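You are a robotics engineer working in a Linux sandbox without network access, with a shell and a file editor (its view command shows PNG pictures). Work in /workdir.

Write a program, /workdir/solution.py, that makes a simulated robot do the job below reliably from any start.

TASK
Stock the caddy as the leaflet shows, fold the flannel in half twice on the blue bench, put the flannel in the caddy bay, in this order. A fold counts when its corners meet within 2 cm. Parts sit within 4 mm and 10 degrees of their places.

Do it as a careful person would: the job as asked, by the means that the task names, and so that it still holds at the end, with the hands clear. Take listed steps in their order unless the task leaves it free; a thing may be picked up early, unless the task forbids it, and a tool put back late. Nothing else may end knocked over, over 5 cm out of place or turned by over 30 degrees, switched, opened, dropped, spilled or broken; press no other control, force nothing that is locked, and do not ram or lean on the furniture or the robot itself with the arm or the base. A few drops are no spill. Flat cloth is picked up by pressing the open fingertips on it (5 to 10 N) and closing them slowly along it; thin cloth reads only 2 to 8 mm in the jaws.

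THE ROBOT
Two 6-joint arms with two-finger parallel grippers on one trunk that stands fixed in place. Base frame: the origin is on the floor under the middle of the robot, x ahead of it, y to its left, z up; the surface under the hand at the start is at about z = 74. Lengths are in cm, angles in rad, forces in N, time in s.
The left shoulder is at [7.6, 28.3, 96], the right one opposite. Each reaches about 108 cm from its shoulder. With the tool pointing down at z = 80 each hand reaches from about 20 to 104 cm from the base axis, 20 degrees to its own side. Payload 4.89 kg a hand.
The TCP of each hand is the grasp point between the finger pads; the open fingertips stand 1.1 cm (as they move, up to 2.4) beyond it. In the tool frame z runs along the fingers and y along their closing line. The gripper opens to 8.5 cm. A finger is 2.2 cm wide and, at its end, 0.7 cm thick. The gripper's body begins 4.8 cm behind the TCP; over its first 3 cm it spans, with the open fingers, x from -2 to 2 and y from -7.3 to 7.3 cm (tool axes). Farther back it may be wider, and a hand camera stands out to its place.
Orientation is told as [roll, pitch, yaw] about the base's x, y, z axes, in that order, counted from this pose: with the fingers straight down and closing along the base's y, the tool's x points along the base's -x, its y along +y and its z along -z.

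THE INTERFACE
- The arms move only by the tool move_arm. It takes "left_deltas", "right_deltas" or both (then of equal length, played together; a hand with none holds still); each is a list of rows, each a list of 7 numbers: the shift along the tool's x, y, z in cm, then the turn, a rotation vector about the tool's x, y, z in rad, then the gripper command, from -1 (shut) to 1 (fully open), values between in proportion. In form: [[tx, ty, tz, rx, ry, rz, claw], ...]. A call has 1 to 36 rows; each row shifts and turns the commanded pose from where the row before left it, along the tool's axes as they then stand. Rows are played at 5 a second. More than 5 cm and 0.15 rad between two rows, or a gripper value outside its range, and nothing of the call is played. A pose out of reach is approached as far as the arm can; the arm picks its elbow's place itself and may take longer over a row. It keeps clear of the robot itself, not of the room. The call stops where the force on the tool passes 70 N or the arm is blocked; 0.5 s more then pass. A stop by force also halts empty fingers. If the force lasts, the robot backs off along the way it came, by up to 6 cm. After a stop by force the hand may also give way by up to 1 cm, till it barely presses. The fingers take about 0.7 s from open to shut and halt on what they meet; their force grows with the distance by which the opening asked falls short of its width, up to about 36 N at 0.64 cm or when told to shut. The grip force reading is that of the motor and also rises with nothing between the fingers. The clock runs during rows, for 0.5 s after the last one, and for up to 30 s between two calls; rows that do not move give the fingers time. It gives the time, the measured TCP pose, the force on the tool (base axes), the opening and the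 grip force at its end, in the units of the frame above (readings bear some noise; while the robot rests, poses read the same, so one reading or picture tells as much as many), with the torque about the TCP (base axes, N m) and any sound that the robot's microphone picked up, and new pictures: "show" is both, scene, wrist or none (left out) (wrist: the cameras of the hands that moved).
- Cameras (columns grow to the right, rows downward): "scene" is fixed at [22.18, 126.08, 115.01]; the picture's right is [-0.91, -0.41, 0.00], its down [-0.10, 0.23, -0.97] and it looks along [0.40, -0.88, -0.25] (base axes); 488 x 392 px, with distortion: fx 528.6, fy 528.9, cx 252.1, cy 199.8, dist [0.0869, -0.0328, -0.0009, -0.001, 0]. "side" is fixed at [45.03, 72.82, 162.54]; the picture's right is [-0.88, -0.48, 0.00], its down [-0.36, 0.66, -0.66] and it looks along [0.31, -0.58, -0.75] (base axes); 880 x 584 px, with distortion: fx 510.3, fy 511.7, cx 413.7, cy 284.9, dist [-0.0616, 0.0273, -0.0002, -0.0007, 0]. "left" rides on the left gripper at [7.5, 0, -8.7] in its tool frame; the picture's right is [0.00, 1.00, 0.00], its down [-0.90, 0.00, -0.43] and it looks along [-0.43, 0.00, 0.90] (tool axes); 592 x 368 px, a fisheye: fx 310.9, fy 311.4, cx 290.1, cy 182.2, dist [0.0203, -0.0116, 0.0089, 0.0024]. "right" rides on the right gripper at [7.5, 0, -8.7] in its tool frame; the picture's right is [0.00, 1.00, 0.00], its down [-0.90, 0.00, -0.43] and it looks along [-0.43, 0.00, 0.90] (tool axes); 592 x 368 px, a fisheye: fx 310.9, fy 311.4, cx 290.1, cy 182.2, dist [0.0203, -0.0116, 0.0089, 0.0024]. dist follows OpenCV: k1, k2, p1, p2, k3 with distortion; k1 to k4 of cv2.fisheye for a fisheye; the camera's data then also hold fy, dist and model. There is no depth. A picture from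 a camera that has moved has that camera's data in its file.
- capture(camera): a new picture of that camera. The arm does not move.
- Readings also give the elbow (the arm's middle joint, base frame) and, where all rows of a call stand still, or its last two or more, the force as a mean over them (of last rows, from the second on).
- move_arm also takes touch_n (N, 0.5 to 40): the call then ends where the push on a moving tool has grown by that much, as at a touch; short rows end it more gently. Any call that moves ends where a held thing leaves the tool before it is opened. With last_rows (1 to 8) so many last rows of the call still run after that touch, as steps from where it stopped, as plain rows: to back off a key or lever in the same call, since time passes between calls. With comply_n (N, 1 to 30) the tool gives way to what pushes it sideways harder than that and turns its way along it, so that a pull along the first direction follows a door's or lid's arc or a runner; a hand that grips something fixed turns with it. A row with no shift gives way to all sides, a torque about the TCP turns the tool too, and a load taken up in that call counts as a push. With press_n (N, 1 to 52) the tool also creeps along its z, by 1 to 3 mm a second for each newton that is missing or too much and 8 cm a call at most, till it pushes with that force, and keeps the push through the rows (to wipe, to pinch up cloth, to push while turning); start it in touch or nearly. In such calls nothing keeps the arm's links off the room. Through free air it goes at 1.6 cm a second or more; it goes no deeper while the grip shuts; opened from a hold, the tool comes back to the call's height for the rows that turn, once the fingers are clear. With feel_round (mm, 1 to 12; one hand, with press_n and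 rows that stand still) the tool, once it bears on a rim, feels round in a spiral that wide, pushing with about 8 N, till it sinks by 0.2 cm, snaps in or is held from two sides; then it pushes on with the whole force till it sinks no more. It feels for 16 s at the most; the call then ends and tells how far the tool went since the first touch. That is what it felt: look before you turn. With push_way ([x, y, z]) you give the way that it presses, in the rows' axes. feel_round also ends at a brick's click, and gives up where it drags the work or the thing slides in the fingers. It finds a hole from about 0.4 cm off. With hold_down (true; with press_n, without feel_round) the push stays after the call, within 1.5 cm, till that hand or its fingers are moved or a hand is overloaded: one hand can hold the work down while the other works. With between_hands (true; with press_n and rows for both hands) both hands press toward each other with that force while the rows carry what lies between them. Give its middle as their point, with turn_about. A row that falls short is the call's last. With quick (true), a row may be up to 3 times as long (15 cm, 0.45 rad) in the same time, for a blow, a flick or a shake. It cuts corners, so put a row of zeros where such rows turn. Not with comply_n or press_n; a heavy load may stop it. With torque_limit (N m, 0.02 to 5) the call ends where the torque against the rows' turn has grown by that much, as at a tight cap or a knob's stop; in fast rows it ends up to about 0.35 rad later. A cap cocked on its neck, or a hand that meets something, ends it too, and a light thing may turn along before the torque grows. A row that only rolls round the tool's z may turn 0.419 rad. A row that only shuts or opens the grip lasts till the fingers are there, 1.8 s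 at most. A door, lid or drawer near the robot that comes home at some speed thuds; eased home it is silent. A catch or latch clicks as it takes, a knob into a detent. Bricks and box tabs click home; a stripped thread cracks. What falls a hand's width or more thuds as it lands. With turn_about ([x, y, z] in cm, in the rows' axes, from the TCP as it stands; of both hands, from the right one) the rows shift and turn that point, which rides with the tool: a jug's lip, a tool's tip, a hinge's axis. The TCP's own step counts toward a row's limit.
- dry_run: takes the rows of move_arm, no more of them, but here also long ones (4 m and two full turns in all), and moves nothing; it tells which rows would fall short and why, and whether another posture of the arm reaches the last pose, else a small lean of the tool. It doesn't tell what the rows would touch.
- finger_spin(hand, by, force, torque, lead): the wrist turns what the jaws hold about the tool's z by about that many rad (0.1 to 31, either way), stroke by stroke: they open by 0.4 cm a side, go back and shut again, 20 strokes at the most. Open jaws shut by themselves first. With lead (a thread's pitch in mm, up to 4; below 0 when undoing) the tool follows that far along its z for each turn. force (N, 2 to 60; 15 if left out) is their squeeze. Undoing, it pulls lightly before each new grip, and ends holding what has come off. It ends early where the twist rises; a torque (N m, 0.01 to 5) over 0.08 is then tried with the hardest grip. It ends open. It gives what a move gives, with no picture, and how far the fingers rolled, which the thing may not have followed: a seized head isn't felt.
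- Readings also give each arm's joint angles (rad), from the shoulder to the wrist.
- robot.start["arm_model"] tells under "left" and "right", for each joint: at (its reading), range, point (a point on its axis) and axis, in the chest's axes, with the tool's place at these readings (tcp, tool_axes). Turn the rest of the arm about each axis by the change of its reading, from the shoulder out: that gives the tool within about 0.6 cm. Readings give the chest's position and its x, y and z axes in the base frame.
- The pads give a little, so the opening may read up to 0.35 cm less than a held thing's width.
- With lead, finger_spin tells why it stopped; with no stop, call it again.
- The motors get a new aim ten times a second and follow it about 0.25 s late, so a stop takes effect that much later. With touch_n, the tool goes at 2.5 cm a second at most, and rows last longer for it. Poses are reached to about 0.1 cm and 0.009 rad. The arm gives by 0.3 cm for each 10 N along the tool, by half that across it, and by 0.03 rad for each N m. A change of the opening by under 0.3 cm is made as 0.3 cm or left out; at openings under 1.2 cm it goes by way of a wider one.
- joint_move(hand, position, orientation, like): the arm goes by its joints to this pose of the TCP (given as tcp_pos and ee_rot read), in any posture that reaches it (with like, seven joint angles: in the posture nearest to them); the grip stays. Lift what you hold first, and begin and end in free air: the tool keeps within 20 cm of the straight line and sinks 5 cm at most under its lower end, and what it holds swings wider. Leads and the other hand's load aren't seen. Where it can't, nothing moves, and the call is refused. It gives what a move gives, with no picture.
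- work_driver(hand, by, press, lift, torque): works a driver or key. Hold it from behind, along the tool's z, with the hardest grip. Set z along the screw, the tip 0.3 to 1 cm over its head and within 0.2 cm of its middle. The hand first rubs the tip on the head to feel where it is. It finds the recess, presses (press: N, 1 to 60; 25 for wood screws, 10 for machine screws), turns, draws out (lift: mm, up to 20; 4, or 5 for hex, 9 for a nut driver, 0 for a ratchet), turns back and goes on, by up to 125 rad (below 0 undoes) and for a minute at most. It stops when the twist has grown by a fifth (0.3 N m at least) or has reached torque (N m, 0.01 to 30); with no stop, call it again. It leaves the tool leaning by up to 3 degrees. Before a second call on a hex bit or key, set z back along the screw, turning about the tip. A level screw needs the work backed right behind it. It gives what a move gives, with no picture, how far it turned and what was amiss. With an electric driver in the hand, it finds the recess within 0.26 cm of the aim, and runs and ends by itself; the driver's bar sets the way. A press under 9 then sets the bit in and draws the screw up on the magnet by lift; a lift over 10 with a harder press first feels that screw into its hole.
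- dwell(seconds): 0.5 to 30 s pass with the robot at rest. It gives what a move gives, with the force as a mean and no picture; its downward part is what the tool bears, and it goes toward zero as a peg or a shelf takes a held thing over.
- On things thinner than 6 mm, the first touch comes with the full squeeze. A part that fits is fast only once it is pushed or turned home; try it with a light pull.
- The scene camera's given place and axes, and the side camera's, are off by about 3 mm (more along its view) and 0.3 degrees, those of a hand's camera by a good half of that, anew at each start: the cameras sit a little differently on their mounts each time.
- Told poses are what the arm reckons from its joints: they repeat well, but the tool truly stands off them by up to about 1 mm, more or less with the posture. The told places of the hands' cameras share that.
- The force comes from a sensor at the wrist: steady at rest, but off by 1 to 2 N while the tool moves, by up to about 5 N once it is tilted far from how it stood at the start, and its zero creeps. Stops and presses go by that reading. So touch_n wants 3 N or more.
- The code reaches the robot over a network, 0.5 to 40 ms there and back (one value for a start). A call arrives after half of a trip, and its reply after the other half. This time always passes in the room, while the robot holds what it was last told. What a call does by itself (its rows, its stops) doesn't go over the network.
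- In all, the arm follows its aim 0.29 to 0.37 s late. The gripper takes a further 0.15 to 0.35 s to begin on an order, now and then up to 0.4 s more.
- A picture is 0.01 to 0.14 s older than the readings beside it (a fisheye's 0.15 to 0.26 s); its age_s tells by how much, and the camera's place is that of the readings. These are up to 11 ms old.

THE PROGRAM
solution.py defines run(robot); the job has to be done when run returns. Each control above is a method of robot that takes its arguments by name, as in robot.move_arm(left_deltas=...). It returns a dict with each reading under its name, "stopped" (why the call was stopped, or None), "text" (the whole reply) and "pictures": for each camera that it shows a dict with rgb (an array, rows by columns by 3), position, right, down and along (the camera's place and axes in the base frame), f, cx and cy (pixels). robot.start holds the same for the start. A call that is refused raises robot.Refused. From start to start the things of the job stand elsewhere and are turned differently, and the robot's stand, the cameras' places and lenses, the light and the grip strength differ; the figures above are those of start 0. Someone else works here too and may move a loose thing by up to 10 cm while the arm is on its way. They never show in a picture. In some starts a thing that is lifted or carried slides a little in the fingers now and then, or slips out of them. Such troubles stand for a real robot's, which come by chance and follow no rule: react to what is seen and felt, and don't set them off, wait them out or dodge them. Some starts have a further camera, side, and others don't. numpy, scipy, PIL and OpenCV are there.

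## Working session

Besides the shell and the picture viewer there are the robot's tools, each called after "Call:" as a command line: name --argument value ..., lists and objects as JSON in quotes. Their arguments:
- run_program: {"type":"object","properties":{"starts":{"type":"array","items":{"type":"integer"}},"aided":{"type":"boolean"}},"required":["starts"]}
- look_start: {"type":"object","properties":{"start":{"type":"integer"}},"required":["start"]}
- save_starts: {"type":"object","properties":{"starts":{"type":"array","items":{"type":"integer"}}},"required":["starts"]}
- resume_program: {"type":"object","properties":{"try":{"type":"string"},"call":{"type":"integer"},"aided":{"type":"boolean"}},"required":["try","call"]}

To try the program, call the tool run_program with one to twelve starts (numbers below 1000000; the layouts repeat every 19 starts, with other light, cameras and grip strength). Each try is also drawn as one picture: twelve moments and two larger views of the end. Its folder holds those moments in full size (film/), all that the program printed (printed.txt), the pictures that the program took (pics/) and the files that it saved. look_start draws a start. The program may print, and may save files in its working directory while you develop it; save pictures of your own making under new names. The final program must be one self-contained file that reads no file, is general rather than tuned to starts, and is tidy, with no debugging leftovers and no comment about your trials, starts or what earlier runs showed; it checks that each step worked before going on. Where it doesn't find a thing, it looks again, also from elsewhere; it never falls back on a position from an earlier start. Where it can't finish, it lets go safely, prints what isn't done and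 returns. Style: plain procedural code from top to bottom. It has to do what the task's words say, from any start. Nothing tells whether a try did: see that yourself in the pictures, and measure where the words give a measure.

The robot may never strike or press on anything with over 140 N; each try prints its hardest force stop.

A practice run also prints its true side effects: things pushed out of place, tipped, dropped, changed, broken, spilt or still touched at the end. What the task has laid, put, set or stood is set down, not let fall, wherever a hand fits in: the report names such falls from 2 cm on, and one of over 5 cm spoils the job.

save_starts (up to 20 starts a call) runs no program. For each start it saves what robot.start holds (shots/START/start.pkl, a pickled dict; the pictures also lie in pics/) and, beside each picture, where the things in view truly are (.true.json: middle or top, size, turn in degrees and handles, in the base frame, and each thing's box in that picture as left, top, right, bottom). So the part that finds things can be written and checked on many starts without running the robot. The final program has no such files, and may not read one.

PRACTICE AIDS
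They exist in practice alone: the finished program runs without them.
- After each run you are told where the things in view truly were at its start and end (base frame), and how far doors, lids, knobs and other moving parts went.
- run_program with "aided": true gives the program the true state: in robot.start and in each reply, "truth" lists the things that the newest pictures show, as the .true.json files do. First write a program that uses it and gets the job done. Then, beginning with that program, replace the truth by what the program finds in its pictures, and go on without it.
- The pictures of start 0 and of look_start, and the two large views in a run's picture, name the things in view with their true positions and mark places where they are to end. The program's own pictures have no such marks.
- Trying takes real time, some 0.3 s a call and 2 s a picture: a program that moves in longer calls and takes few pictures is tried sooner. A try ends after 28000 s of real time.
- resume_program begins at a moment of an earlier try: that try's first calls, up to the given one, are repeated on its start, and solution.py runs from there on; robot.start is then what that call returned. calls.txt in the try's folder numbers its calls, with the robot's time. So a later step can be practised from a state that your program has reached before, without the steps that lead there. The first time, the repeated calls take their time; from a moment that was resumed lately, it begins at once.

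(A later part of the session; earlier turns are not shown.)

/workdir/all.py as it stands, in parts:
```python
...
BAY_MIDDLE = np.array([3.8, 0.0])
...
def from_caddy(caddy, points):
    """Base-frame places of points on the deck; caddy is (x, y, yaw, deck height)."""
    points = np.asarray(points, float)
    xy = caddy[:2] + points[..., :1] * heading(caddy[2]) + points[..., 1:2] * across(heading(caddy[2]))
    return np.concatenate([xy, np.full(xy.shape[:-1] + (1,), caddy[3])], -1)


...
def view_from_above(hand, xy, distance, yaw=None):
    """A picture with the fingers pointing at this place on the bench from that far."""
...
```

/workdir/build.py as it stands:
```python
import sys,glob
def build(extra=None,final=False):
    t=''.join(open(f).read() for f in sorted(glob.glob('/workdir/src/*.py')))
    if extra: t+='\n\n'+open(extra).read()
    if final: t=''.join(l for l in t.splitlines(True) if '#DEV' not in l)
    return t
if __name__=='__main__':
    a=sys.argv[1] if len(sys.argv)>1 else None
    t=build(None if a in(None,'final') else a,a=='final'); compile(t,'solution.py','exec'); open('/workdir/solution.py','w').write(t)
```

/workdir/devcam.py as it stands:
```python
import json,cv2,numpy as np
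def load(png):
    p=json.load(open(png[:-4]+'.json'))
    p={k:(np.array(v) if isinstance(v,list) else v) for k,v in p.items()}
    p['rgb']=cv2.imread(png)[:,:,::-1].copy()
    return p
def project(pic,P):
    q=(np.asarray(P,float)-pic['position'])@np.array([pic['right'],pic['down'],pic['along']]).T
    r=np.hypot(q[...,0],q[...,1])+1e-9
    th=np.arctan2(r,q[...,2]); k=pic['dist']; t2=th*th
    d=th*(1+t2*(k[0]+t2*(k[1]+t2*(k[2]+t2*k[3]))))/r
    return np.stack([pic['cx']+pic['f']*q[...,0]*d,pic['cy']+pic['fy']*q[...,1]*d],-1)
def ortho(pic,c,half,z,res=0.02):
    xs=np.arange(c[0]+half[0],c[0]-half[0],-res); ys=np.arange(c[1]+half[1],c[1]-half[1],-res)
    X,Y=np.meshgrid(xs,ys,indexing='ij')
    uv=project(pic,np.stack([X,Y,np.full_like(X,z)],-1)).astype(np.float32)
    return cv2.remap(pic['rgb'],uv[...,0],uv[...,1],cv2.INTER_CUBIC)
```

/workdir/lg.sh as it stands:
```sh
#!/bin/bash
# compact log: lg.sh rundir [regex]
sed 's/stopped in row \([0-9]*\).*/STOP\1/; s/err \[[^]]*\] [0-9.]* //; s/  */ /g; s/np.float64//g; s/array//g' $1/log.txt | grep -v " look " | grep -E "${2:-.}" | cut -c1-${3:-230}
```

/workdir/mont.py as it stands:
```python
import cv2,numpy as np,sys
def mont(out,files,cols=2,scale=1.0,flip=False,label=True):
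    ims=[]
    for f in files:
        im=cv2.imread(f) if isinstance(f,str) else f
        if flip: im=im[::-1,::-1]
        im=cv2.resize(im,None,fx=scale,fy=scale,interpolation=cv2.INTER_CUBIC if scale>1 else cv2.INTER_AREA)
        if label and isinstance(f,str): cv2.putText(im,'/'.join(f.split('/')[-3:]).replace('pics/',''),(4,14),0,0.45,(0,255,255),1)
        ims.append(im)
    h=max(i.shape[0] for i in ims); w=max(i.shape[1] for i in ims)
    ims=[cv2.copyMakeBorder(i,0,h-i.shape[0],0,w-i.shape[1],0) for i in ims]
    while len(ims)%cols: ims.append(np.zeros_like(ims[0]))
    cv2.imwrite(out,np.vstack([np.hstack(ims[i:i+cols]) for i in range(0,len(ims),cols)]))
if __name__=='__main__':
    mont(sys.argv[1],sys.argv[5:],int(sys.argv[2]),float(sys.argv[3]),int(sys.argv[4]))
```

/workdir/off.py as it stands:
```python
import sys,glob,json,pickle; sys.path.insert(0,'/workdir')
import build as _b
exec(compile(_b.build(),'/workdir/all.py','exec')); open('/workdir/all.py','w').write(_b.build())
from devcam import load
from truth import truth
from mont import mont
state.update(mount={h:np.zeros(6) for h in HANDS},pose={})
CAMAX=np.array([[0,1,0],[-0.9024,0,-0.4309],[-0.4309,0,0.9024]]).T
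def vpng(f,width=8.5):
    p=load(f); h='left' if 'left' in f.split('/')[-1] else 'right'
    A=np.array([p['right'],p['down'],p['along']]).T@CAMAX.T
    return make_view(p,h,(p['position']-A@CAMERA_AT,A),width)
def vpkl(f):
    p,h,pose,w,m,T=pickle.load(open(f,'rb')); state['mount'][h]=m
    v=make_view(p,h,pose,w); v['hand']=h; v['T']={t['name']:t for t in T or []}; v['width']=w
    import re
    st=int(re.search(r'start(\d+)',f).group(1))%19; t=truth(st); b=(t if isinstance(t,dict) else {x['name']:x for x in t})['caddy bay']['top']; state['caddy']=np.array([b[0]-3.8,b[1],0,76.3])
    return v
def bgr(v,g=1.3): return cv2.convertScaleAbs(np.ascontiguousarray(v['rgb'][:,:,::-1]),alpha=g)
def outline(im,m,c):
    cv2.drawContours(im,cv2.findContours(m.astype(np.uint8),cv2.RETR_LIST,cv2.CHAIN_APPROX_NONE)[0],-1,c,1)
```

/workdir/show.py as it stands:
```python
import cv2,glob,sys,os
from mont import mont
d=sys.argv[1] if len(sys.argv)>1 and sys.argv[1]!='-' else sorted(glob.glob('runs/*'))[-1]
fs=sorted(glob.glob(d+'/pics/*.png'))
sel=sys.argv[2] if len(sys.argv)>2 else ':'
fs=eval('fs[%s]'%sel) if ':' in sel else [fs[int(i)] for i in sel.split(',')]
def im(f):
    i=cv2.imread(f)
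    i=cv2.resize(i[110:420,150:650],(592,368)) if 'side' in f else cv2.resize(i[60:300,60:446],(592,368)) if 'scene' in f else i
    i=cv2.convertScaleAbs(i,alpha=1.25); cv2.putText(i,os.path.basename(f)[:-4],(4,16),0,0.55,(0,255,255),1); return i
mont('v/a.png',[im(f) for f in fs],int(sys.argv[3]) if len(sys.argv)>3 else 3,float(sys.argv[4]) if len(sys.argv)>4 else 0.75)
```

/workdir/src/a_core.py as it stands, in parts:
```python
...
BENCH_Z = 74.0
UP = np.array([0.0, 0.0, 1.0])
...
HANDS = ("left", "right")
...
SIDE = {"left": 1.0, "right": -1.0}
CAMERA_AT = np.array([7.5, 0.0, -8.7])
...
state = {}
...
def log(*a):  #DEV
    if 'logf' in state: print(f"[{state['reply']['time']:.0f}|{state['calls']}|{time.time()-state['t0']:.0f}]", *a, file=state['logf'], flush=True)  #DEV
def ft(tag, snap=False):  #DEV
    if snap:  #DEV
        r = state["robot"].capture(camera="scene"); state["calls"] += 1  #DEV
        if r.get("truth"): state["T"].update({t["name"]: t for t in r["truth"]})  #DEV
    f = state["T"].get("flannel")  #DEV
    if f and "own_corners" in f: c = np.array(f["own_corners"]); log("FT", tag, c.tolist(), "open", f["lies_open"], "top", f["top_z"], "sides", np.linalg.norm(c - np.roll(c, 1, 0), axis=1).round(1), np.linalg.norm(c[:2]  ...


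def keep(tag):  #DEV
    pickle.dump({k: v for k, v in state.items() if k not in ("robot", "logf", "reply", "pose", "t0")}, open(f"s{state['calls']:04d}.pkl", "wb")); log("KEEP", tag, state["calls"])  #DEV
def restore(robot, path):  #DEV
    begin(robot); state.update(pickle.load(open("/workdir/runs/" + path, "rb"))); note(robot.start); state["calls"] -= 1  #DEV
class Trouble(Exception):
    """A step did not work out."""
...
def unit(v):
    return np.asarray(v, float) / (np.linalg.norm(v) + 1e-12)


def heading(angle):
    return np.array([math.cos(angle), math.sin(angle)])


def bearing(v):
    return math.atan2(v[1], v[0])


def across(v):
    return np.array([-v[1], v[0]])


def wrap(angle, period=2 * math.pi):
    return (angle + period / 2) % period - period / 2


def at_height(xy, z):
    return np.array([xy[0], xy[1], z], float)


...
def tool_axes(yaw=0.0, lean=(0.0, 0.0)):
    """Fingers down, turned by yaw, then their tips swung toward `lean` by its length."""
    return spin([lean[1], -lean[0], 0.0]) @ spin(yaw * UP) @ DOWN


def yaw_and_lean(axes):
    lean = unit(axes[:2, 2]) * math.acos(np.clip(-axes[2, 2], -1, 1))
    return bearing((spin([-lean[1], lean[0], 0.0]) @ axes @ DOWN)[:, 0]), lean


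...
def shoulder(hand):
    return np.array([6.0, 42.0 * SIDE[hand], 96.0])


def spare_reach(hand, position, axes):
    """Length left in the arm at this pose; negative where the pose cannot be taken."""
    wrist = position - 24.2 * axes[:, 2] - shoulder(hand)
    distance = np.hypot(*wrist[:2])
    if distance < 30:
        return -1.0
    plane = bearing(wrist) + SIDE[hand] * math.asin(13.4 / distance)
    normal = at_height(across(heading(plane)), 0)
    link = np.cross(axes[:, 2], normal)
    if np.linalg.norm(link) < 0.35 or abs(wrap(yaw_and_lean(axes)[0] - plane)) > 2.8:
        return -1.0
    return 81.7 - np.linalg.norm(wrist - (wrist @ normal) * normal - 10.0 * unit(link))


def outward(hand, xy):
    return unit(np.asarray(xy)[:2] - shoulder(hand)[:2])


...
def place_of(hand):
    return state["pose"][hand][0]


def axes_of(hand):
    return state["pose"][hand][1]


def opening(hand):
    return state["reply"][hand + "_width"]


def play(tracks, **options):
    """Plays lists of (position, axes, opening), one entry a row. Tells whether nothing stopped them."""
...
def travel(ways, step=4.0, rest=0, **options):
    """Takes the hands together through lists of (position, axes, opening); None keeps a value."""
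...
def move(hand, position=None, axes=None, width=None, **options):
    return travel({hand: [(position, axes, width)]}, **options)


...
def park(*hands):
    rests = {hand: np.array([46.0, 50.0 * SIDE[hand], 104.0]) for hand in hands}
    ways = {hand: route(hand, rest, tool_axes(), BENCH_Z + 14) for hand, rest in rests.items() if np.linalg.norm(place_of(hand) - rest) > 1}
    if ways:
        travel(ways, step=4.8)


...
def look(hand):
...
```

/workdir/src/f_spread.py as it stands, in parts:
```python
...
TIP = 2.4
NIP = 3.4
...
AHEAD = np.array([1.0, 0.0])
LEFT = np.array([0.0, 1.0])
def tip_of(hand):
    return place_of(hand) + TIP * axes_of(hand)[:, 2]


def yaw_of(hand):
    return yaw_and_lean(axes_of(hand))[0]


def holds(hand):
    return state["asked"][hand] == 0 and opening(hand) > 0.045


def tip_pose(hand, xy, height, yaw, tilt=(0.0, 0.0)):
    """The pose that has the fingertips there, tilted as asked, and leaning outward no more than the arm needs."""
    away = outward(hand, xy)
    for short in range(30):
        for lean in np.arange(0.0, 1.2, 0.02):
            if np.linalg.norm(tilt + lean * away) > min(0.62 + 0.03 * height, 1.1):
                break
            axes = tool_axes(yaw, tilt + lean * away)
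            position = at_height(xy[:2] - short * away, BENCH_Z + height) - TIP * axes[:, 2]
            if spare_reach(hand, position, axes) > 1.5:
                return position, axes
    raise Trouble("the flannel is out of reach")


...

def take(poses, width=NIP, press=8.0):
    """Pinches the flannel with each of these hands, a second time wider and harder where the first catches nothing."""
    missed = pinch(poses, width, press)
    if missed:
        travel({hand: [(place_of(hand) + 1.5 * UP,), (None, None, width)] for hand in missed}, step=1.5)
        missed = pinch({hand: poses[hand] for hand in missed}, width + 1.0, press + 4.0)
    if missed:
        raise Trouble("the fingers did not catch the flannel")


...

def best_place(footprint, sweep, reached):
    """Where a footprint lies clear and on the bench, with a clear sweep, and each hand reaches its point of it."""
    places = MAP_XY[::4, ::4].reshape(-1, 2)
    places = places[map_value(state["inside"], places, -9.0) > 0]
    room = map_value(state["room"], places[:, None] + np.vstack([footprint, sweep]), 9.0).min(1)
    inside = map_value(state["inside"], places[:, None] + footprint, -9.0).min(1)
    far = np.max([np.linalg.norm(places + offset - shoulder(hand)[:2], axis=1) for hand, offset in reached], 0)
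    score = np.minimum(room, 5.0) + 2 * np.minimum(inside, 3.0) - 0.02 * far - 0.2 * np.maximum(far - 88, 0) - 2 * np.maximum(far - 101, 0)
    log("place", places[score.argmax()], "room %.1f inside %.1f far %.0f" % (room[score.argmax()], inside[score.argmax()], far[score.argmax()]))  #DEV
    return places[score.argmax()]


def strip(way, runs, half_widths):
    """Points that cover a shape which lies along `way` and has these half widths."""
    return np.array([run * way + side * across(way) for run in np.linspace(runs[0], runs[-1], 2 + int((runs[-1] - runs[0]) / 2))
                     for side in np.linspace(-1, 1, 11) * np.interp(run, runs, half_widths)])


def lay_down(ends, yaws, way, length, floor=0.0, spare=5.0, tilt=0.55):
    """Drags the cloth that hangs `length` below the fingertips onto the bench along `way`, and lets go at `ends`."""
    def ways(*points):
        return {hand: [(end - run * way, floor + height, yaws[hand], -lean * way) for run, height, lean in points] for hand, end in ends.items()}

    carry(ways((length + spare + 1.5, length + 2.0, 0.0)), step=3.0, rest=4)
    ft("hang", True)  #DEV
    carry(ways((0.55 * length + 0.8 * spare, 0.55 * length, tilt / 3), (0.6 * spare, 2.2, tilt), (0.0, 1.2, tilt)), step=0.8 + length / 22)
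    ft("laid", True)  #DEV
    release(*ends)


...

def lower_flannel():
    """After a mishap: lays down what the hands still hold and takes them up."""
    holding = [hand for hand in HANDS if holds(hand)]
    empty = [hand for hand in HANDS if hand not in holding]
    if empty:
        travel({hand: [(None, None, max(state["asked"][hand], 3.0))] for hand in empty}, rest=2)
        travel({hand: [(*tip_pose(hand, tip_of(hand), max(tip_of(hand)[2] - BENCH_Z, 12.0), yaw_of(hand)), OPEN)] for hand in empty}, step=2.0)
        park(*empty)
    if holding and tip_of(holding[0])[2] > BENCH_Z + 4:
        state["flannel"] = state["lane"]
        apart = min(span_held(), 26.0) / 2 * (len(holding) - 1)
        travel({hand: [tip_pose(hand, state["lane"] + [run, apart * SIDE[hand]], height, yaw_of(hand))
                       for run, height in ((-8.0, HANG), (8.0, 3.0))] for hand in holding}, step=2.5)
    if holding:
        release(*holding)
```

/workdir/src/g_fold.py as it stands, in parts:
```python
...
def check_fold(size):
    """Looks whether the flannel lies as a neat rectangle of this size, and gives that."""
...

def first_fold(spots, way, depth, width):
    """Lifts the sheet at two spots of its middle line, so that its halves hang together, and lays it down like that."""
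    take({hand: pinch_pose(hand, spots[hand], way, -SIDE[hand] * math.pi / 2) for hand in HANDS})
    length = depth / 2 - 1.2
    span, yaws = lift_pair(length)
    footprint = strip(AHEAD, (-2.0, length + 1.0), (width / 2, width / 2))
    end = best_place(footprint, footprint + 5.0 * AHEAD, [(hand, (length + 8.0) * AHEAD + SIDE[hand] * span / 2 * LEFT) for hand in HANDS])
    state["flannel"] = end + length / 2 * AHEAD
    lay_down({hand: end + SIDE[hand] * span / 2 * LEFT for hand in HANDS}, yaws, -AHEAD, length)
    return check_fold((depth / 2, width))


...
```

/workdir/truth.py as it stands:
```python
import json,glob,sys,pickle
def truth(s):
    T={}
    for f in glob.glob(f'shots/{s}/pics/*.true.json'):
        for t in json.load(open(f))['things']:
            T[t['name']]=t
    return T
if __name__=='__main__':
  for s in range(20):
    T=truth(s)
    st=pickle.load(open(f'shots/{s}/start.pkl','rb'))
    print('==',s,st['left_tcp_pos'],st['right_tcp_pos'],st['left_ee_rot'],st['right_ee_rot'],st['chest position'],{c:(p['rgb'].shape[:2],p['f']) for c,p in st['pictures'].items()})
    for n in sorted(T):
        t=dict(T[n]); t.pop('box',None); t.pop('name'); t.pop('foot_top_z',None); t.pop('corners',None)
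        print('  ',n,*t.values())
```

```bash
cd /workdir && cp -r src src_old3 && python3 - <<'E'
p='src/a_core.py'; t=open(p).read()
old=t[t.index('def spare_reach'):t.index('def outward')]
new='''def arm_plane(hand, position, axes):
    """The wrist's place as seen from the shoulder, and the bearing of the upright plane in which the arm swings."""
    wrist = position - 24.2 * axes[:, 2] - shoulder(hand)
    return wrist, bearing(wrist) + SIDE[hand] * math.asin(13.4 / max(np.hypot(*wrist[:2]), 30.0))


def spare_reach(hand, position, axes):
    """Length left in the arm at this pose; negative where the pose cannot be taken."""
    wrist, plane = arm_plane(hand, position, axes)
    normal = at_height(across(heading(plane)), 0)
    link = np.cross(axes[:, 2], normal)
    if np.hypot(*wrist[:2]) < 30 or np.linalg.norm(link) < 0.35 or abs(wrap(yaw_and_lean(axes)[0] - plane)) > 2.8:
        return -1.0
    return 81.7 - np.linalg.norm(wrist - (wrist @ normal) * normal - 10.0 * unit(link))


def arm_balls(hand, position, axes):
    """Rows of (x, y, z, radius) that cover the gripper, its camera, the wrist and the end of the forearm."""
    wrist, plane = arm_plane(hand, position, axes)
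    normal = at_height(across(heading(plane)), 0)
    link = unit(np.cross(axes[:, 2], normal))
    knee = wrist - 10.0 * link
    forearm = knee + SIDE[hand] * 13.4 * normal
    rods = [(wrist, knee - 4.0 * link, 4.5), (knee, forearm, 5.0), (forearm, 0.7 * forearm + 5.0 * UP, 4.5)]
    rods = [(start + shoulder(hand), end + shoulder(hand), radius) for start, end, radius in rods]
    rods += [(position + axes @ start, position + axes @ end, radius) for start, end, radius in (
        ((0, -2.5, 0), (0, 2.5, 0), 2.0), ((0, -5.0, -4.5), (0, 5.0, -4.5), 2.3), ((0, 0, -8), (0, 0, -28), 4.2),
        ((3, 0, -14), CAMERA_AT + (0.5, 0, -1), 3.0))]
    return np.vstack([np.c_[np.linspace(start, end, 6), np.full(6, radius)] for start, end, radius in rods])


def gap_between(first, second):
    """The least distance between two sets of balls."""
    return (np.linalg.norm(first[:, None, :3] - second[:, :3], axis=-1) - first[:, None, 3] - second[:, 3]).min()


'''
t=t.replace(old,new); open(p,'w').write(t)

p='src/f_spread.py'; t=open(p).read()
old=t[t.index('def tip_pose'):t.index('def take(')]
new='''def standing(xy, height, yaw, lean):
    axes = tool_axes(yaw, lean)
    return at_height(xy, BENCH_Z + height) - TIP * axes[:, 2], axes


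def tip_pose(hand, xy, height, yaw, tilt=(0.0, 0.0)):
    """The pose that has the fingertips there, tilted as asked, and leaning outward no more than the arm needs."""
    away = outward(hand, xy)
    for short in range(30):
        for lean in np.arange(0.0, 1.2, 0.02):
            if lean and np.linalg.norm(tilt + lean * away) > min(0.62 + 0.03 * height, 1.1):
                break
            pose = standing(xy[:2] - short * away, height, yaw, tilt + lean * away)
            if spare_reach(hand, *pose) > 1.5:
                return pose
    raise Trouble("the flannel is out of reach")


def tip_poses(points):
    """Poses for (xy, height, yaw, tilt) of one hand or both; two hands lean apart as far as they must to keep clear."""
    middle = np.mean([point[0][:2] for point in points.values()], 0)
    for apart in np.arange(0.0, 0.65, 0.05):
        poses = {hand: tip_pose(hand, xy, height, yaw, tilt + apart * unit(middle - xy[:2]))
                 for hand, (xy, height, yaw, tilt) in points.items()}
        if len(poses) == 1 or gap_between(*(arm_balls(hand, *pose) for hand, pose in poses.items())) > 1.5:
            return poses
    raise Trouble("the arms would meet")


def guide(ways, **options):
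    """Takes the fingertips through lists of (xy, height over the bench, yaw, tilt)."""
    stages = [tip_poses(dict(zip(ways, points))) for points in zip(*ways.values())]
    return travel({hand: [stage[hand] for stage in stages] for hand in ways}, **options)


def carry(ways, step=2.5, rest=1):
    """Guides the fingertips, and checks that the flannel came along."""
    arrived = guide(ways, step=step, rest=rest)
    if not all(holds(hand) for hand in ways):
        raise Trouble("the flannel slipped out of the fingers")
    if not arrived:
        raise Trouble("an arm was stopped while it carried the flannel")


def pinch_choices(hand, xy, closing, yaw_wish, turns):
    """(cost, pose) for the ways to stand both fingertips on the bench round this place, closing that way but for a turn."""
    choices = []
    for turn in turns:
        for flip in (-math.pi / 2, math.pi / 2):
            yaw = wrap(bearing(closing) + flip + turn)
            for lean in np.arange(-0.56, 0.57, 0.07):
                position, axes = standing(xy, 0.0, yaw, lean * heading(yaw))
                if abs(yaw) < 2.7 and abs(yaw - yaw_wish) < 2.6 and spare_reach(hand, position + 3 * UP, axes) > 0.7:
                    choices.append((abs(turn) + abs(lean) + 2 * lean ** 2 + 0.1 * abs(yaw - yaw_wish), (position, axes)))
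    return sorted(choices, key=lambda choice: choice[0])


def pinch_poses(spots, yaw_wishes, turns=(0.0,)):
    """The cheapest pinch poses at (xy, closing way) of one hand or both that keep the arms apart, as (cost, poses)."""
    choices = {hand: pinch_choices(hand, *spot, yaw_wishes[hand], turns)[:40] for hand, spot in spots.items()}
    if len(spots) == 1:
        return next(((cost, {hand: pose}) for hand in spots for cost, pose in choices[hand]), (math.inf, None))
    left, right = ([(cost, pose, arm_balls(hand, *pose)) for cost, pose in choices[hand]] for hand in HANDS)
    for first, second in sorted(((first, second) for first in left for second in right), key=lambda pair: pair[0][0] + pair[1][0]):
        if gap_between(first[2], second[2]) > 1.5:
            return first[0] + second[0], {"left": first[1], "right": second[1]}
    return math.inf, None


def pinch(poses, width, press):
    """Presses the open fingertips on the cloth and closes them slowly. Gives the hands that caught none of it."""
    for hand, (position, axes) in poses.items():
        move(hand, position - 0.6 * UP, axes, step=0.3, touch_n=3.0)
    hs = {h: round(place_of(h)[2] - poses[h][0][2], 2) for h in poses}  #DEV
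    widths = [width, width, *np.arange(width, 0.8, -0.35), 0.0, 0.0]
    play({hand: [(*state["pose"][hand], opened) for opened in widths] for hand in poses}, press_n=press)
    for h in poses: log("PINCH", h, tip_of(h)[:2], width, "h", hs[h], "w", opening(h), state["reply"][h + "_grip_force"], "ypl", np.r_[yaw_and_lean(axes_of(h))])  #DEV
    return [hand for hand in poses if not holds(hand)]


def come_over(poses, width, height):
    """Brings the open hands, each from its own side, to `height` above these poses."""
    def ways(aside, rise):
        return {hand: (position + TIP * axes[:, 2] + SIDE[hand] * aside * np.array([0, 1, 0]), rise, *yaw_and_lean(axes))
                for hand, (position, axes) in poses.items()}

    first = tip_poses(ways(7.0 * (len(poses) - 1), height + 9.0))
    if not travel({hand: [(*first[hand], width), (position + height * UP, axes)] for hand, (position, axes) in poses.items()}, step=3.5, rest=1):
        raise Trouble("an arm was stopped on its way to the flannel")


'''
t=t.replace(old,new)
old=t[t.index('def take('):t.index('def best_place')]
new='''def take(poses, width=NIP, press=8.0, height=3.0):
    """Pinches the flannel with each of these hands, a second time wider and harder where the first catches nothing."""
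    if poses is None:
        raise Trouble("the flannel is out of reach")
    come_over(poses, width, height)
    missed = pinch(poses, width, press)
    if missed:
        travel({hand: [(place_of(hand) + 1.5 * UP,), (None, None, width + 1.0)] for hand in missed}, step=1.5, rest=2)
        missed = pinch({hand: poses[hand] for hand in missed}, width + 1.0, press + 4.0)
    if missed:
        raise Trouble("the fingers did not catch the flannel")


def release(*hands):
    """Opens the fingers and draws them back off the cloth."""
    travel({hand: [(None, None, 1.2), (place_of(hand) + 0.4 * UP, None, 2.8)] for hand in hands}, rest=3)
    travel({hand: [(place_of(hand) - 3.0 * axes_of(hand)[:, 2] + UP,)] for hand in hands}, step=1.8)
    aside = 6.0 * (len(hands) - 1)
    guide({hand: [(tip_of(hand)[:2] + aside * SIDE[hand] * LEFT, 13.0, yaw_of(hand), 0.0)] for hand in hands}, step=2.5)


'''
t=t.replace(old,new)
old=t[t.index('def lay_down('):t.index('def lower_flannel')]
new='''def lay_down(ends, yaws, way, length, floor=0.0, spare=5.0, tilts=(0.0, 0.55)):
    """Drags the cloth that hangs `length` below the fingertips onto the bench along `way`, and lets go at `ends`."""
    def ways(*points):
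        return {hand: [(end - run * way, floor + height, yaws[hand], -np.interp(share, (0, 1), tilts) * way) for run, height, share in points]
                for hand, end in ends.items()}

    carry(ways((length + spare + 1.5, length + 2.0, 0.0)), step=3.0, rest=4)
    ft("hang", True)  #DEV
    carry(ways((0.55 * length + 0.8 * spare, 0.55 * length, 0.33), (0.6 * spare, 2.2, 1.0), (0.0, 1.2, 1.0)), step=0.8 + length / 22)
    ft("laid", True)  #DEV
    release(*ends)


def span_held():
    return np.linalg.norm(tip_of("left") - tip_of("right"))


def side_by_side(xy, span):
    return {hand: xy + SIDE[hand] * span / 2 * LEFT for hand in HANDS}


def lift_pair(length):
    """Lifts the flannel with both hands until it hangs free, and brings them side by side. Gives their yaws."""
    gap = (tip_of("left") - tip_of("right"))[:2]
    middle, span, turn = tip_of("right")[:2] + gap / 2, np.linalg.norm(gap) - 0.2, wrap(math.pi / 2 - bearing(gap))
    yaws = {hand: np.clip(yaw_of(hand) + turn, -2.5, 2.5) for hand in HANDS}
    stages = [(0.0, 4.0), (0.0, min(length + 3.0, 18.0))] + [(share, length + 3.0) for share in (0.25, 0.5, 0.75, 1.0)]
    carry({hand: [(middle + share * (state["lane"] - middle) + SIDE[hand] * span / 2 * heading(bearing(gap) + share * turn), height,
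                   yaw_of(hand) + share * (yaws[hand] - yaw_of(hand)), 0.0) for share, height in stages] for hand in HANDS})
    return yaws


'''
t=t.replace(old,new); open(p,'w').write(t)

p='src/g_fold.py'; t=open(p).read()
t=t[:t.index('def first_fold')]+'''def fold(spots, closing, length, width, nip, press):
    """Lifts the flannel at two spots of a middle line, so that its halves hang together, and lays it down like that."""
    options = []
    for pair in (spots, spots[::-1]):
        turn = wrap(math.pi / 2 - bearing(pair[0] - pair[1]))
        if abs(turn) < 1.9:
            options.append(pinch_poses({hand: (xy, closing) for hand, xy in zip(HANDS, pair)}, {hand: -turn - SIDE[hand] * 0.5 for hand in HANDS}))
    log("fold options", [(round(c, 2), p and [np.r_[yaw_and_lean(q[1])] for q in p.values()]) for c, p in options])  #DEV
    take(min(options, key=lambda option: option[0])[1], nip, press)
    look("left"); look("right"); ft("pinched", True)  #DEV
    span, hang = span_held() - 0.2, length / 2 - nip / 2 + 0.5
    yaws = lift_pair(hang)
    footprint = strip(AHEAD, (-2.0, length / 2), (width / 2, width / 2))
    end = best_place(footprint, footprint + 5.0 * AHEAD, list(side_by_side((hang + 8.0) * AHEAD, span).items()))
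    state["flannel"] = end + hang / 2 * AHEAD
    lay_down(side_by_side(end, span), yaws, -AHEAD, hang)
    return check_fold((length / 2, width))


def second_fold(middle, along, sizes):
    way = -across(along)
    return fold([middle - (sizes[0] / 2 - 2.6) * way, middle + (sizes[0] / 2 - 1.8) * way], along, sizes[1], sizes[0], 6.0, 4.5)


def put_in_bay(middle, along, sizes):
    """Takes the folded flannel by its last fold, which holds all its layers, and lays it in the middle of the bay."""
    park("left")
    way = -across(along)
    spot = middle - (sizes[0] / 2 - 1.3) * way
    _, poses = pinch_poses({"right": (spot, way)}, {"right": math.pi / 2})
    yaw, lean = yaw_and_lean(poses["right"][1])
    take({"right": standing(spot, 0.0, yaw, lean + 0.08 * way)}, 4.2)
    look("right"); ft("pinched")  #DEV
    length, turned = sizes[0] - 1.0, state["caddy"][2]
    bay, onward = from_caddy(state["caddy"], BAY_MIDDLE)[:2], across(heading(turned))
    carry({"right": [(spot + 3.0 * way, 5.0, yaw, 0.0), (spot + 7.0 * way, length + 7.0, yaw, 0.0)]}, step=1.5)
    ft("lifted", True)  #DEV
    carry({"right": [(bay - onward * (length / 2 + 4.0), length + 7.0, turned, -0.3 * onward)]})
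    lay_down({"right": bay + onward * (length / 2 - 0.5)}, {"right": turned}, onward, length, floor=0.7, spare=3.0, tilts=(0.3, 0.45))
    view_from_above("right", bay, 22.0)
    ft("END")  #DEV
'''
open(p,'w').write(t)
E
cat > dev/e17.py <<'E'
def run(robot):
    restore(robot, "017_start0/s0324.pkl"); state["lenient"] = True; state["lane"] = np.array([84.0, -3.0])
    try:
        box = second_fold(*state["box"]); state["box"] = box; keep("fold2")
        put_in_bay(*box)
    except Trouble as t:
        log("END", t); ft("trouble", True); look("right")
E
cat > t11.py <<'E'
from off import *
import time
def G(L,R): return gap_between(arm_balls('left',*L),arm_balls('right',*R))
print('021', G(standing((90.6,-1),0,-0.08,(0.15,-0.01)), standing((79.2,-0.2),4,-0.08,(0.58,-0.05))))
print('blocked', G((np.array([84.85,-3.27,93.48]),tool_axes(-0.15,(0.13,-0.08))),(np.array([82.65,-12.97,109.04]),tool_axes(0,(0.05,0.02)))))
print('blocked', G((np.array([92.7,11.04,89.13]),tool_axes(-0.3,(0.14,-0.05))),(np.array([83.17,2.71,106.92]),tool_axes(0,(0.26,0.15)))))
for near in (62,70,78.8):
  for y in (-10,0):
    t=time.time()
    for pair,turn in (([(near+11.9,y),(near,y)],1.57),([(near,y),(near+11.9,y)],-1.57)):
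        c,p=pinch_poses({h:(np.array(xy,float),LEFT) for h,xy in zip(HANDS,pair)},{h:-turn-SIDE[h]*0.5 for h in HANDS})
        print(near,y,round(c,2),p and [np.r_[yaw_and_lean(q[1])] for q in p.values()], round(time.time()-t,2))
for yl,yr in ((1.57,1.57),(-1.57,1.57)):
  for x,h,tl in ((95,15,0),(75,1.2,0.55)):
    p=tip_poses({'left':(np.array([x,6.]),h,yl,tl*AHEAD),'right':(np.array([x,-6.]),h,yr,tl*AHEAD)}); print([np.r_[yaw_and_lean(q[1])] for q in p.values()])
E
python3 t11.py
```

```text
021 -1.3376303779064234
blocked -0.10152936306494365
blocked -0.1872863934624105
62 -10 0.91 [array([ 0.  , -0.21,  0.  ]), array([0.  , 0.21, 0.  ])] 0.01
62 -10 0.91 [array([0.  , 0.21, 0.  ]), array([ 0.  , -0.21,  0.  ])] 0.02
62 0 0.91 [array([ 0.  , -0.21,  0.  ]), array([0.  , 0.21, 0.  ])] 0.01
62 0 0.91 [array([0.  , 0.21, 0.  ]), array([ 0.  , -0.21,  0.  ])] 0.02
70 -10 1.58 [array([0.  , 0.07, 0.  ]), array([0.  , 0.56, 0.  ])] 0.01
70 -10 0.93 [array([0.  , 0.14, 0.  ]), array([ 0.  , -0.28,  0.  ])] 0.02
70 0 0.93 [array([ 0.  , -0.14,  0.  ]), array([0.  , 0.28, 0.  ])] 0.01
70 0 0.93 [array([0.  , 0.28, 0.  ]), array([ 0.  , -0.14,  0.  ])] 0.02
78.8 -10 inf None 0.01
78.8 -10 1.28 [array([0.  , 0.49, 0.  ]), array([0., 0., 0.])] 0.02
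78.8 0 inf None 0.01
78.8 0 inf None 0.02
[array([ 1.57,  0.22, -0.19]), array([1.57, 0.22, 0.19])]
[array([ 1.57,  0.55, -0.2 ]), array([1.57, 0.55, 0.2 ])]
[array([-1.57,  0.24, -0.1 ]), array([1.57, 0.24, 0.1 ])]
[array([-1.57,  0.55,  0.  ]), array([1.57, 0.55, 0.  ])]
```

```bash
cd /workdir && cat > t12.py <<'E'
from off import *
def G(L,R):
    a,b=arm_balls('left',*L),arm_balls('right',*R)
    d=np.linalg.norm(a[:,None,:3]-b[:,:3],axis=-1)-a[:,None,3]-b[:,3]
    print(d.reshape(7,6,7,6).min((1,3)).round(1))
G(standing((90.6,-1),0,-0.08,(0.15,-0.01)), standing((79.2,-0.2),4,-0.08,(0.58,-0.05)))
G(standing((90.6,-1),0,-0.08,(0.15,-0.01)), standing((79.2,-0.2),0,-0.08,(0.58,-0.05)))
E
python3 t12.py; python3 -c "
import cv2
i=cv2.imread('runs/021_start0/pics/396_scene.png'); j=cv2.imread('runs/021_start0/pics/399_scene.png'); import numpy as np
cv2.imwrite('v/a.png',cv2.convertScaleAbs(cv2.resize(np.hstack([k[80:240,170:330] for k in (i,j)]),None,fx=3.5,fy=3.5,interpolation=cv2.INTER_CUBIC),alpha=1.6))"
```

```text
[[ 0.6  8.8 12.9 12.3  7.9 -1.3  3.1]
 [ 3.3 11.1 13.5 11.9  7.9  0.8  5.1]
 [10.1 16.6 26.1 16.6 12.3 10.2 13.5]
 [28.6 28.2 28.7  8.9 12.3 13.5 20.5]
 [24.9 24.2 24.7  7.4  9.9 10.7 18.3]
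 [13.1 19.  19.6  5.8  7.2  6.7 13.1]
 [15.  17.1 18.1  0.7  0.4  0.5  8.2]]
[[ 0.6  9.8 13.8 16.3 11.9  0.5  6.4]
 [ 3.5 12.1 14.5 15.9 11.9  3.   8.1]
 [10.6 17.8 26.8 20.  15.6 10.9 15.6]
 [26.  26.2 26.7  8.4 10.9 11.7 19.4]
 [22.6 22.6 23.1  8.4  9.6  9.7 17.3]
 [13.7 19.5 20.1  7.7  7.9  7.3 13.7]
 [12.4 15.7 16.8  4.3  2.2  0.5  7.3]]
```

View /workdir/v/a.png

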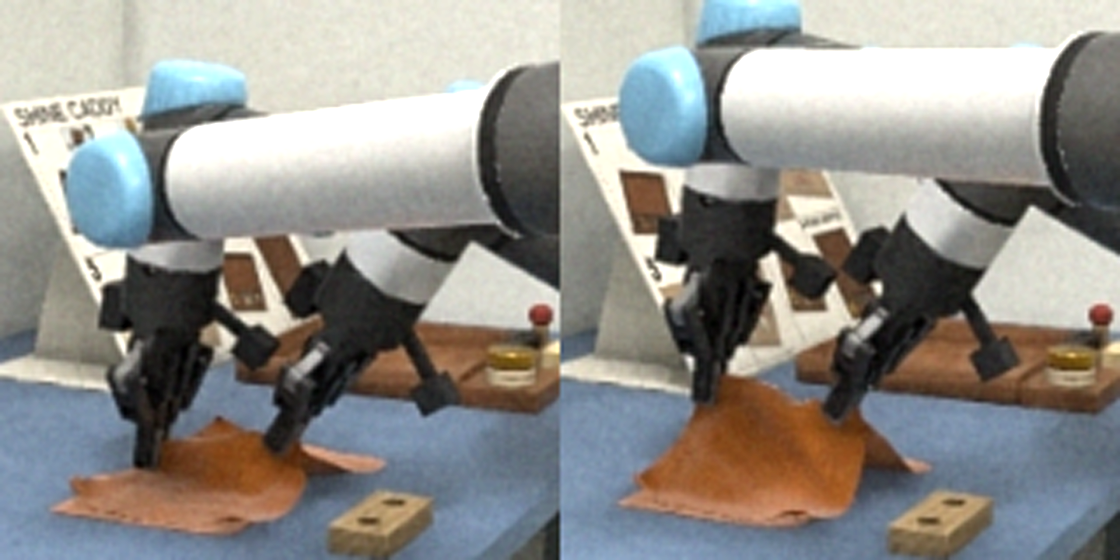

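```bash
cd /workdir && python3 - <<'E'
p='src/a_core.py'; t=open(p).read()
t=t.replace("((3, 0, -14), CAMERA_AT + (0.5, 0, -1), 3.0))]","((4, 0, -12), CAMERA_AT, 2.5), ((-4.5, 0, -10.5), (-4.5, 0, -13), 2.2))]")
open(p,'w').write(t)
p='src/f_spread.py'; t=open(p).read()
t=t.replace('''    log("place", places[score.argmax()], "room %.1f inside %.1f far %.0f" % (room[score.argmax()], inside[score.argmax()], far[score.argmax()]))  #DEV
    return places[score.argmax()]''','''    log("place", places[score.argmax()], "room %.1f inside %.1f far %.0f" % (room[score.argmax()], inside[score.argmax()], far[score.argmax()]))  #DEV
    return score.max(), places[score.argmax()]''')
t=t.replace('''"""Where a footprint lies clear and on the bench, with a clear sweep, and each hand reaches its point of it."""''','''"""Where a footprint lies clear and on the bench, with a clear sweep, and each hand reaches its point of it; as (score, xy)."""''')
old=t[t.index('def side_by_side'):t.index('def lower_flannel')]
new='''def side_by_side(xy, span, way):
    """Places for the hands to the left and right of xy, square to `way`."""
    return {hand: xy + SIDE[hand] * span / 2 * across(way) * np.sign(way[0]) for hand in HANDS}


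def plan_lay(ways, depth, width, span):
    """The best of these ways to lay down a piece of that size with both hands, and where the hands then end."""
    plans = []
    for way in ways:
        footprint = strip(way, (-depth, 1.5), (width / 2, width / 2))
        reached = [*side_by_side(-(depth + 4.0) * way, span, way).items(), *side_by_side(5.0 * way, span, way).items()]
        plans.append((*best_place(footprint, footprint - 5.0 * way, reached), way))
    _, end, way = max(plans, key=lambda plan: plan[0])
    state["flannel"] = end - depth / 2 * way
    return way, end


def lift_pair(length, way):
    """Lifts the flannel with both hands until it hangs free, and turns it square to `way`. Gives the hands' yaws."""
    gap = (tip_of("left") - tip_of("right"))[:2]
    middle, span = tip_of("right")[:2] + gap / 2, np.linalg.norm(gap) - 0.2
    turn = wrap(bearing(across(way) * np.sign(way[0])) - bearing(gap))
    yaws = {hand: np.clip(yaw_of(hand) + turn, -2.5, 2.5) for hand in HANDS}
    stages = [(0.0, 4.0), (0.0, min(length + 3.0, 18.0))] + [(share, length + 3.0) for share in (0.25, 0.5, 0.75, 1.0)]
    carry({hand: [(middle + share * (state["flannel"] - middle) + SIDE[hand] * span / 2 * heading(bearing(gap) + share * turn), height,
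                   yaw_of(hand) + share * (yaws[hand] - yaw_of(hand)), 0.0) for share, height in stages] for hand in HANDS})
    return yaws


'''
t=t.replace(old,new)
t=t.replace("if abs(yaw) < 2.7 and abs(yaw - yaw_wish)","if abs(yaw) < 2.9 and abs(yaw - yaw_wish)")
open(p,'w').write(t)

p='src/g_fold.py'; t=open(p).read()
old=t[t.index('def fold('):t.index('def put_in_bay')]
new='''def fold(spots, length, width, nip, press, slants):
    """Lifts the flannel at two spots of a middle line, so that its halves hang together, and lays it down like that."""
    options = []
    for pair in (spots, spots[::-1]):
        turn = wrap(math.pi / 2 - bearing(pair[0] - pair[1]))
        if abs(turn) < 1.9:
            options.append(pinch_poses({hand: (xy, across(pair[0] - pair[1])) for hand, xy in zip(HANDS, pair)},
                                       {hand: -turn - SIDE[hand] * math.pi / 2 for hand in HANDS}))
    log("fold options", [(round(c, 2), p and [np.r_[yaw_and_lean(q[1])] for q in p.values()]) for c, p in options])  #DEV
    take(min(options, key=lambda option: option[0])[1], nip, press)
    look("left"); look("right"); ft("pinched", True)  #DEV
    span, hang = span_held() - 0.2, length / 2 - nip / 2 + 0.5
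    way, end = plan_lay([-heading(slant) for slant in slants], hang, width, span)
    lay_down(side_by_side(end, span, way), lift_pair(hang, way), way, hang)
    return check_fold((length / 2, width))


def second_fold(middle, along, sizes):
    way = -across(along)
    return fold([middle - (sizes[0] / 2 - 2.6) * way, middle + (sizes[0] / 2 - 1.8) * way], sizes[1], sizes[0], 6.0, 4.5, (0.0,))


'''
t=t.replace(old,new); open(p,'w').write(t)
E
sed -i 's/abs(yaw - yaw_wish) < 2.6/abs(yaw - yaw_wish) < 3.7/' src/f_spread.py
cat > dev/e20.py <<'E'
def run(robot):
    restore(robot, "014_start0/s0309.pkl"); state["lenient"] = True
    c0, c1 = np.array([60.69, -2.17]), np.array([63.74, -31.37]); al = unit(c0 - c1); w = -across(al)
    mid = (c0 + c1) / 2 + 16.4 * w
    try:
        box = fold([mid + 10 * al, mid - 10 * al], 33.0, 29.4, NIP, 8.0, (-0.45, 0.45)); state["box"] = box; keep("fold1")
        box = second_fold(*box); state["box"] = box; keep("fold2")
        put_in_bay(*box)
    except Trouble as t:
        log("END", t); ft("trouble", True); look("right")
E
cat > t11.py <<'E'
from off import *
import time
for th in (0.0,0.3,0.45,-0.45):
 for near in (62,70,78.8):
  for y in (-8,4):
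    a=np.array([near,y],float); b=a+11.9*heading(th); o=[]
    for pair in ([a,b],[b,a]):
        turn=wrap(math.pi/2-bearing(pair[0]-pair[1]))
        if abs(turn)<1.9:
            c,p=pinch_poses({h:(xy,across(pair[0]-pair[1])) for h,xy in zip(HANDS,pair)},{h:-turn-SIDE[h]*math.pi/2 for h in HANDS})
            o.append((round(c,2),p and [np.r_[yaw_and_lean(q[1])].round(2).tolist() for q in p.values()]))
    print(th,near,y,*min(o,key=lambda x:x[0]))
E
python3 t11.py; python3 build.py dev/e20.py
```

```text
0.0 62 -8 1.05 [[0.0, 0.28, 0.0], [0.0, -0.21, 0.0]]
0.0 62 4 1.05 [[0.0, 0.28, 0.0], [0.0, -0.21, 0.0]]
0.0 70 -8 1.05 [[0.0, 0.28, 0.0], [0.0, -0.21, 0.0]]
0.0 70 4 1.05 [[0.0, -0.21, 0.0], [0.0, 0.28, 0.0]]
0.0 78.8 -8 1.28 [[0.0, 0.49, 0.0], [0.0, 0.0, 0.0]]
0.0 78.8 4 1.58 [[0.0, 0.07, 0.0], [0.0, 0.56, 0.0]]
0.3 62 -8 0.36 [[-2.84, -0.13, -0.04], [0.3, 0.13, 0.04]]
0.3 62 4 0.36 [[-2.84, -0.13, -0.04], [0.3, 0.13, 0.04]]
0.3 70 -8 0.36 [[-2.84, -0.13, -0.04], [0.3, 0.13, 0.04]]
0.3 70 4 0.38 [[-2.84, -0.07, -0.02], [0.3, 0.2, 0.06]]
0.3 78.8 -8 1.58 [[0.3, 0.53, 0.17], [0.3, 0.07, 0.02]]
0.3 78.8 4 0.6 [[-2.84, 0.0, 0.0], [0.3, 0.33, 0.1]]
0.45 62 -8 0.36 [[-2.69, -0.13, -0.06], [0.45, 0.13, 0.06]]
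0.45 62 4 0.36 [[-2.69, -0.13, -0.06], [0.45, 0.13, 0.06]]
0.45 70 -8 0.36 [[-2.69, -0.13, -0.06], [0.45, 0.13, 0.06]]
0.45 70 4 0.36 [[-2.69, -0.13, -0.06], [0.45, 0.13, 0.06]]
0.45 78.8 -8 1.27 [[-2.69, 0.19, 0.09], [0.45, 0.44, 0.21]]
0.45 78.8 4 0.38 [[-2.69, -0.06, -0.03], [0.45, 0.19, 0.09]]
-0.45 62 -8 0.36 [[-0.45, 0.13, -0.06], [2.69, -0.13, 0.06]]
-0.45 62 4 0.36 [[-0.45, 0.13, -0.06], [2.69, -0.13, 0.06]]
-0.45 70 -8 0.36 [[-0.45, 0.13, -0.06], [2.69, -0.13, 0.06]]
-0.45 70 4 0.36 [[-0.45, 0.13, -0.06], [2.69, -0.13, 0.06]]
-0.45 78.8 -8 0.36 [[-0.45, 0.13, -0.06], [2.69, -0.13, 0.06]]
-0.45 78.8 4 0.95 [[-0.45, 0.38, -0.18], [2.69, 0.13, -0.06]]
```

Call:
resume_program --try "014_start0" --call 309 --aided true

```text
start 0: the program ran to its end; ended at 541 s after 20 calls; force stops 0; side effects: none; picture: runs/022_start0/film.png
truly, at the start (base frame, cm): cream jar middle [77.6, 42.9, 76.3], turned -107.0 degrees; welt brush middle [89.7, 31.7, 75.9], turned -58.0 degrees; suede eraser middle [73.2, 13.4, 75.7], turned 69.0 degrees; white dauber middle [62.6, 19.9, 76.9], turned -127.0 degrees; red dauber middle [77.7, 27.4, 76.9], turned 180.0 degrees; flannel middle [91.1, 15.1, 75.8], its own corners [[97.4, 22.6, 74.4], [95.0, 13.3, 74.1], [95.9, 4.3, 76.1], [80.1, 21.1, 74.1]], 28% lying open; blue bench top [94.7, -9.7, 74.0], turned -90.0 degrees; caddy bay top [86.2, -43.2, 74.5], turned -90.0 degrees; dauber block middle [67.2, 7.3, 75.0], turned -90.0 degrees; shine caddy middle [82.4, -43.2, 75.5], turned -90.0 degrees
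truly, at the end (base frame, cm): cream jar middle [70.9, -35.3, 76.8], turned -137.0 degrees; welt brush middle [72.9, -44.5, 76.4], turned -90.0 degrees; suede eraser middle [68.9, -44.3, 76.2], turned 90.0 degrees; white dauber middle [69.0, -51.7, 77.3], turned -142.0 degrees; red dauber middle [72.9, -51.7, 77.3], turned 156.0 degrees; flannel middle [77.0, 30.3, 74.5], its own corners [[89.1, 43.4, 74.1], [79.4, 16.0, 75.2], [74.6, 13.9, 75.6], [88.4, 36.9, 76.4]], 51% lying open; blue bench top [94.7, -9.7, 74.0], turned -90.0 degrees; caddy bay top [86.2, -43.2, 74.5], turned -90.0 degrees; dauber block middle [67.2, 7.3, 75.0], turned -90.0 degrees; laces middle [72.2, 66.5, 74.9], turned -85.0 degrees; nail tin middle [82.2, 66.5, 74.8], turned -90.0 degrees
truly, parts that move: spares box inner wall turns from 90 (shut) to 0 (open) degrees: -0 at the start, -0 to -0 on the way, -0 at the end
```

```bash
cd /workdir && ./lg.sh runs/022_start0 "FT|BOX|PINCH|place|opt|END|STOP|TEXT|KEEP" 200 | grep -v touch_n | sed 's/ M \[[^]]*\]//'; python3 show.py - 1: 5 0.44
```

```text
[497|309|0] fold options [((0.0), [([-1.47, 0. , 0. ]), ([1.67, 0. , 0. ])])]
[504|311|13] mv left [77.53 -5.11 76.45] ypl [-1.47 0. 0. ] F [-0.4, -0.4, 0.5] w 3.39 0.1 STOP12
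[507|312|21] mv right [ 79.64 -24.97 76.47] ypl [ 1.67 -0. 0. ] F [-0.4, -0.4, 1.5] w 3.36 0.0 STOP13
[516|313|59] PINCH left [77.6 -5.14] 3.4 h 0.06 w 0.25 15.2 ypl [-1.47 0.01 -0. ]
[516|313|59] PINCH right [ 79.66 -24.98] 3.4 h 0.07 w 0.2 23.1 ypl [ 1.67 0.01 -0. ]
[516|316|63] FT pinched [[62.7, -1.7, 74.1], [64.9, -31.2, 74.1], [93.6, -28.0, 76.0], [91.0, -1.7, 76.3]] open 0.88 top 76.3 sides [28.4 29.6 28.9 26.4] [40.6 39.4]
[516|316|64] place [70. 34.] room 5.3 inside 3.3 far 97
[516|316|64] place [ 80. -13.] room 4.9 inside 13.5 far 100
[526|319|113] FT hang [[95.5, 39.6, 77.4], [85.5, 13.1, 75.1], [83.8, 9.9, 78.5], [98.5, 31.9, 76.7]] open 0.15 top 92.3 sides [ 8.3 28.4 5. 26.5] [31.9 22.9]
[531|321|137] FT laid [[89.0, 43.5, 74.1], [79.3, 16.0, 75.2], [74.6, 14.2, 75.8], [88.2, 37.0, 76.5]] open 0.5 top 76.5 sides [ 7. 29.2 5.1 26.6] [32.7 22.8]
[540|327|151] FT overview [[89.1, 43.4, 74.1], [79.4, 16.0, 75.2], [74.6, 13.9, 75.6], [88.4, 36.9, 76.4]] open 0.51 top 76.4 sides [ 6.9 29.1 5.3 26.8] [32.9 22.8]
[540|327|151] BOX [77.3 30.23] [0.43 0.9 ] [16.27 30.25] [1.77 1.32 2.58 3.2 ]
[540|327|151] KEEP fold1 327
[540|327|151] fold options [(inf, None)]
[540|327|151] END the flannel is out of reach
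[540|328|152] FT trouble [[89.1, 43.4, 74.1], [79.4, 16.0, 75.2], [74.6, 13.9, 75.6], [88.4, 36.9, 76.4]] open 0.51 top 76.4 sides [ 6.9 29.1 5.3 26.8] [32.9 22.8]
```

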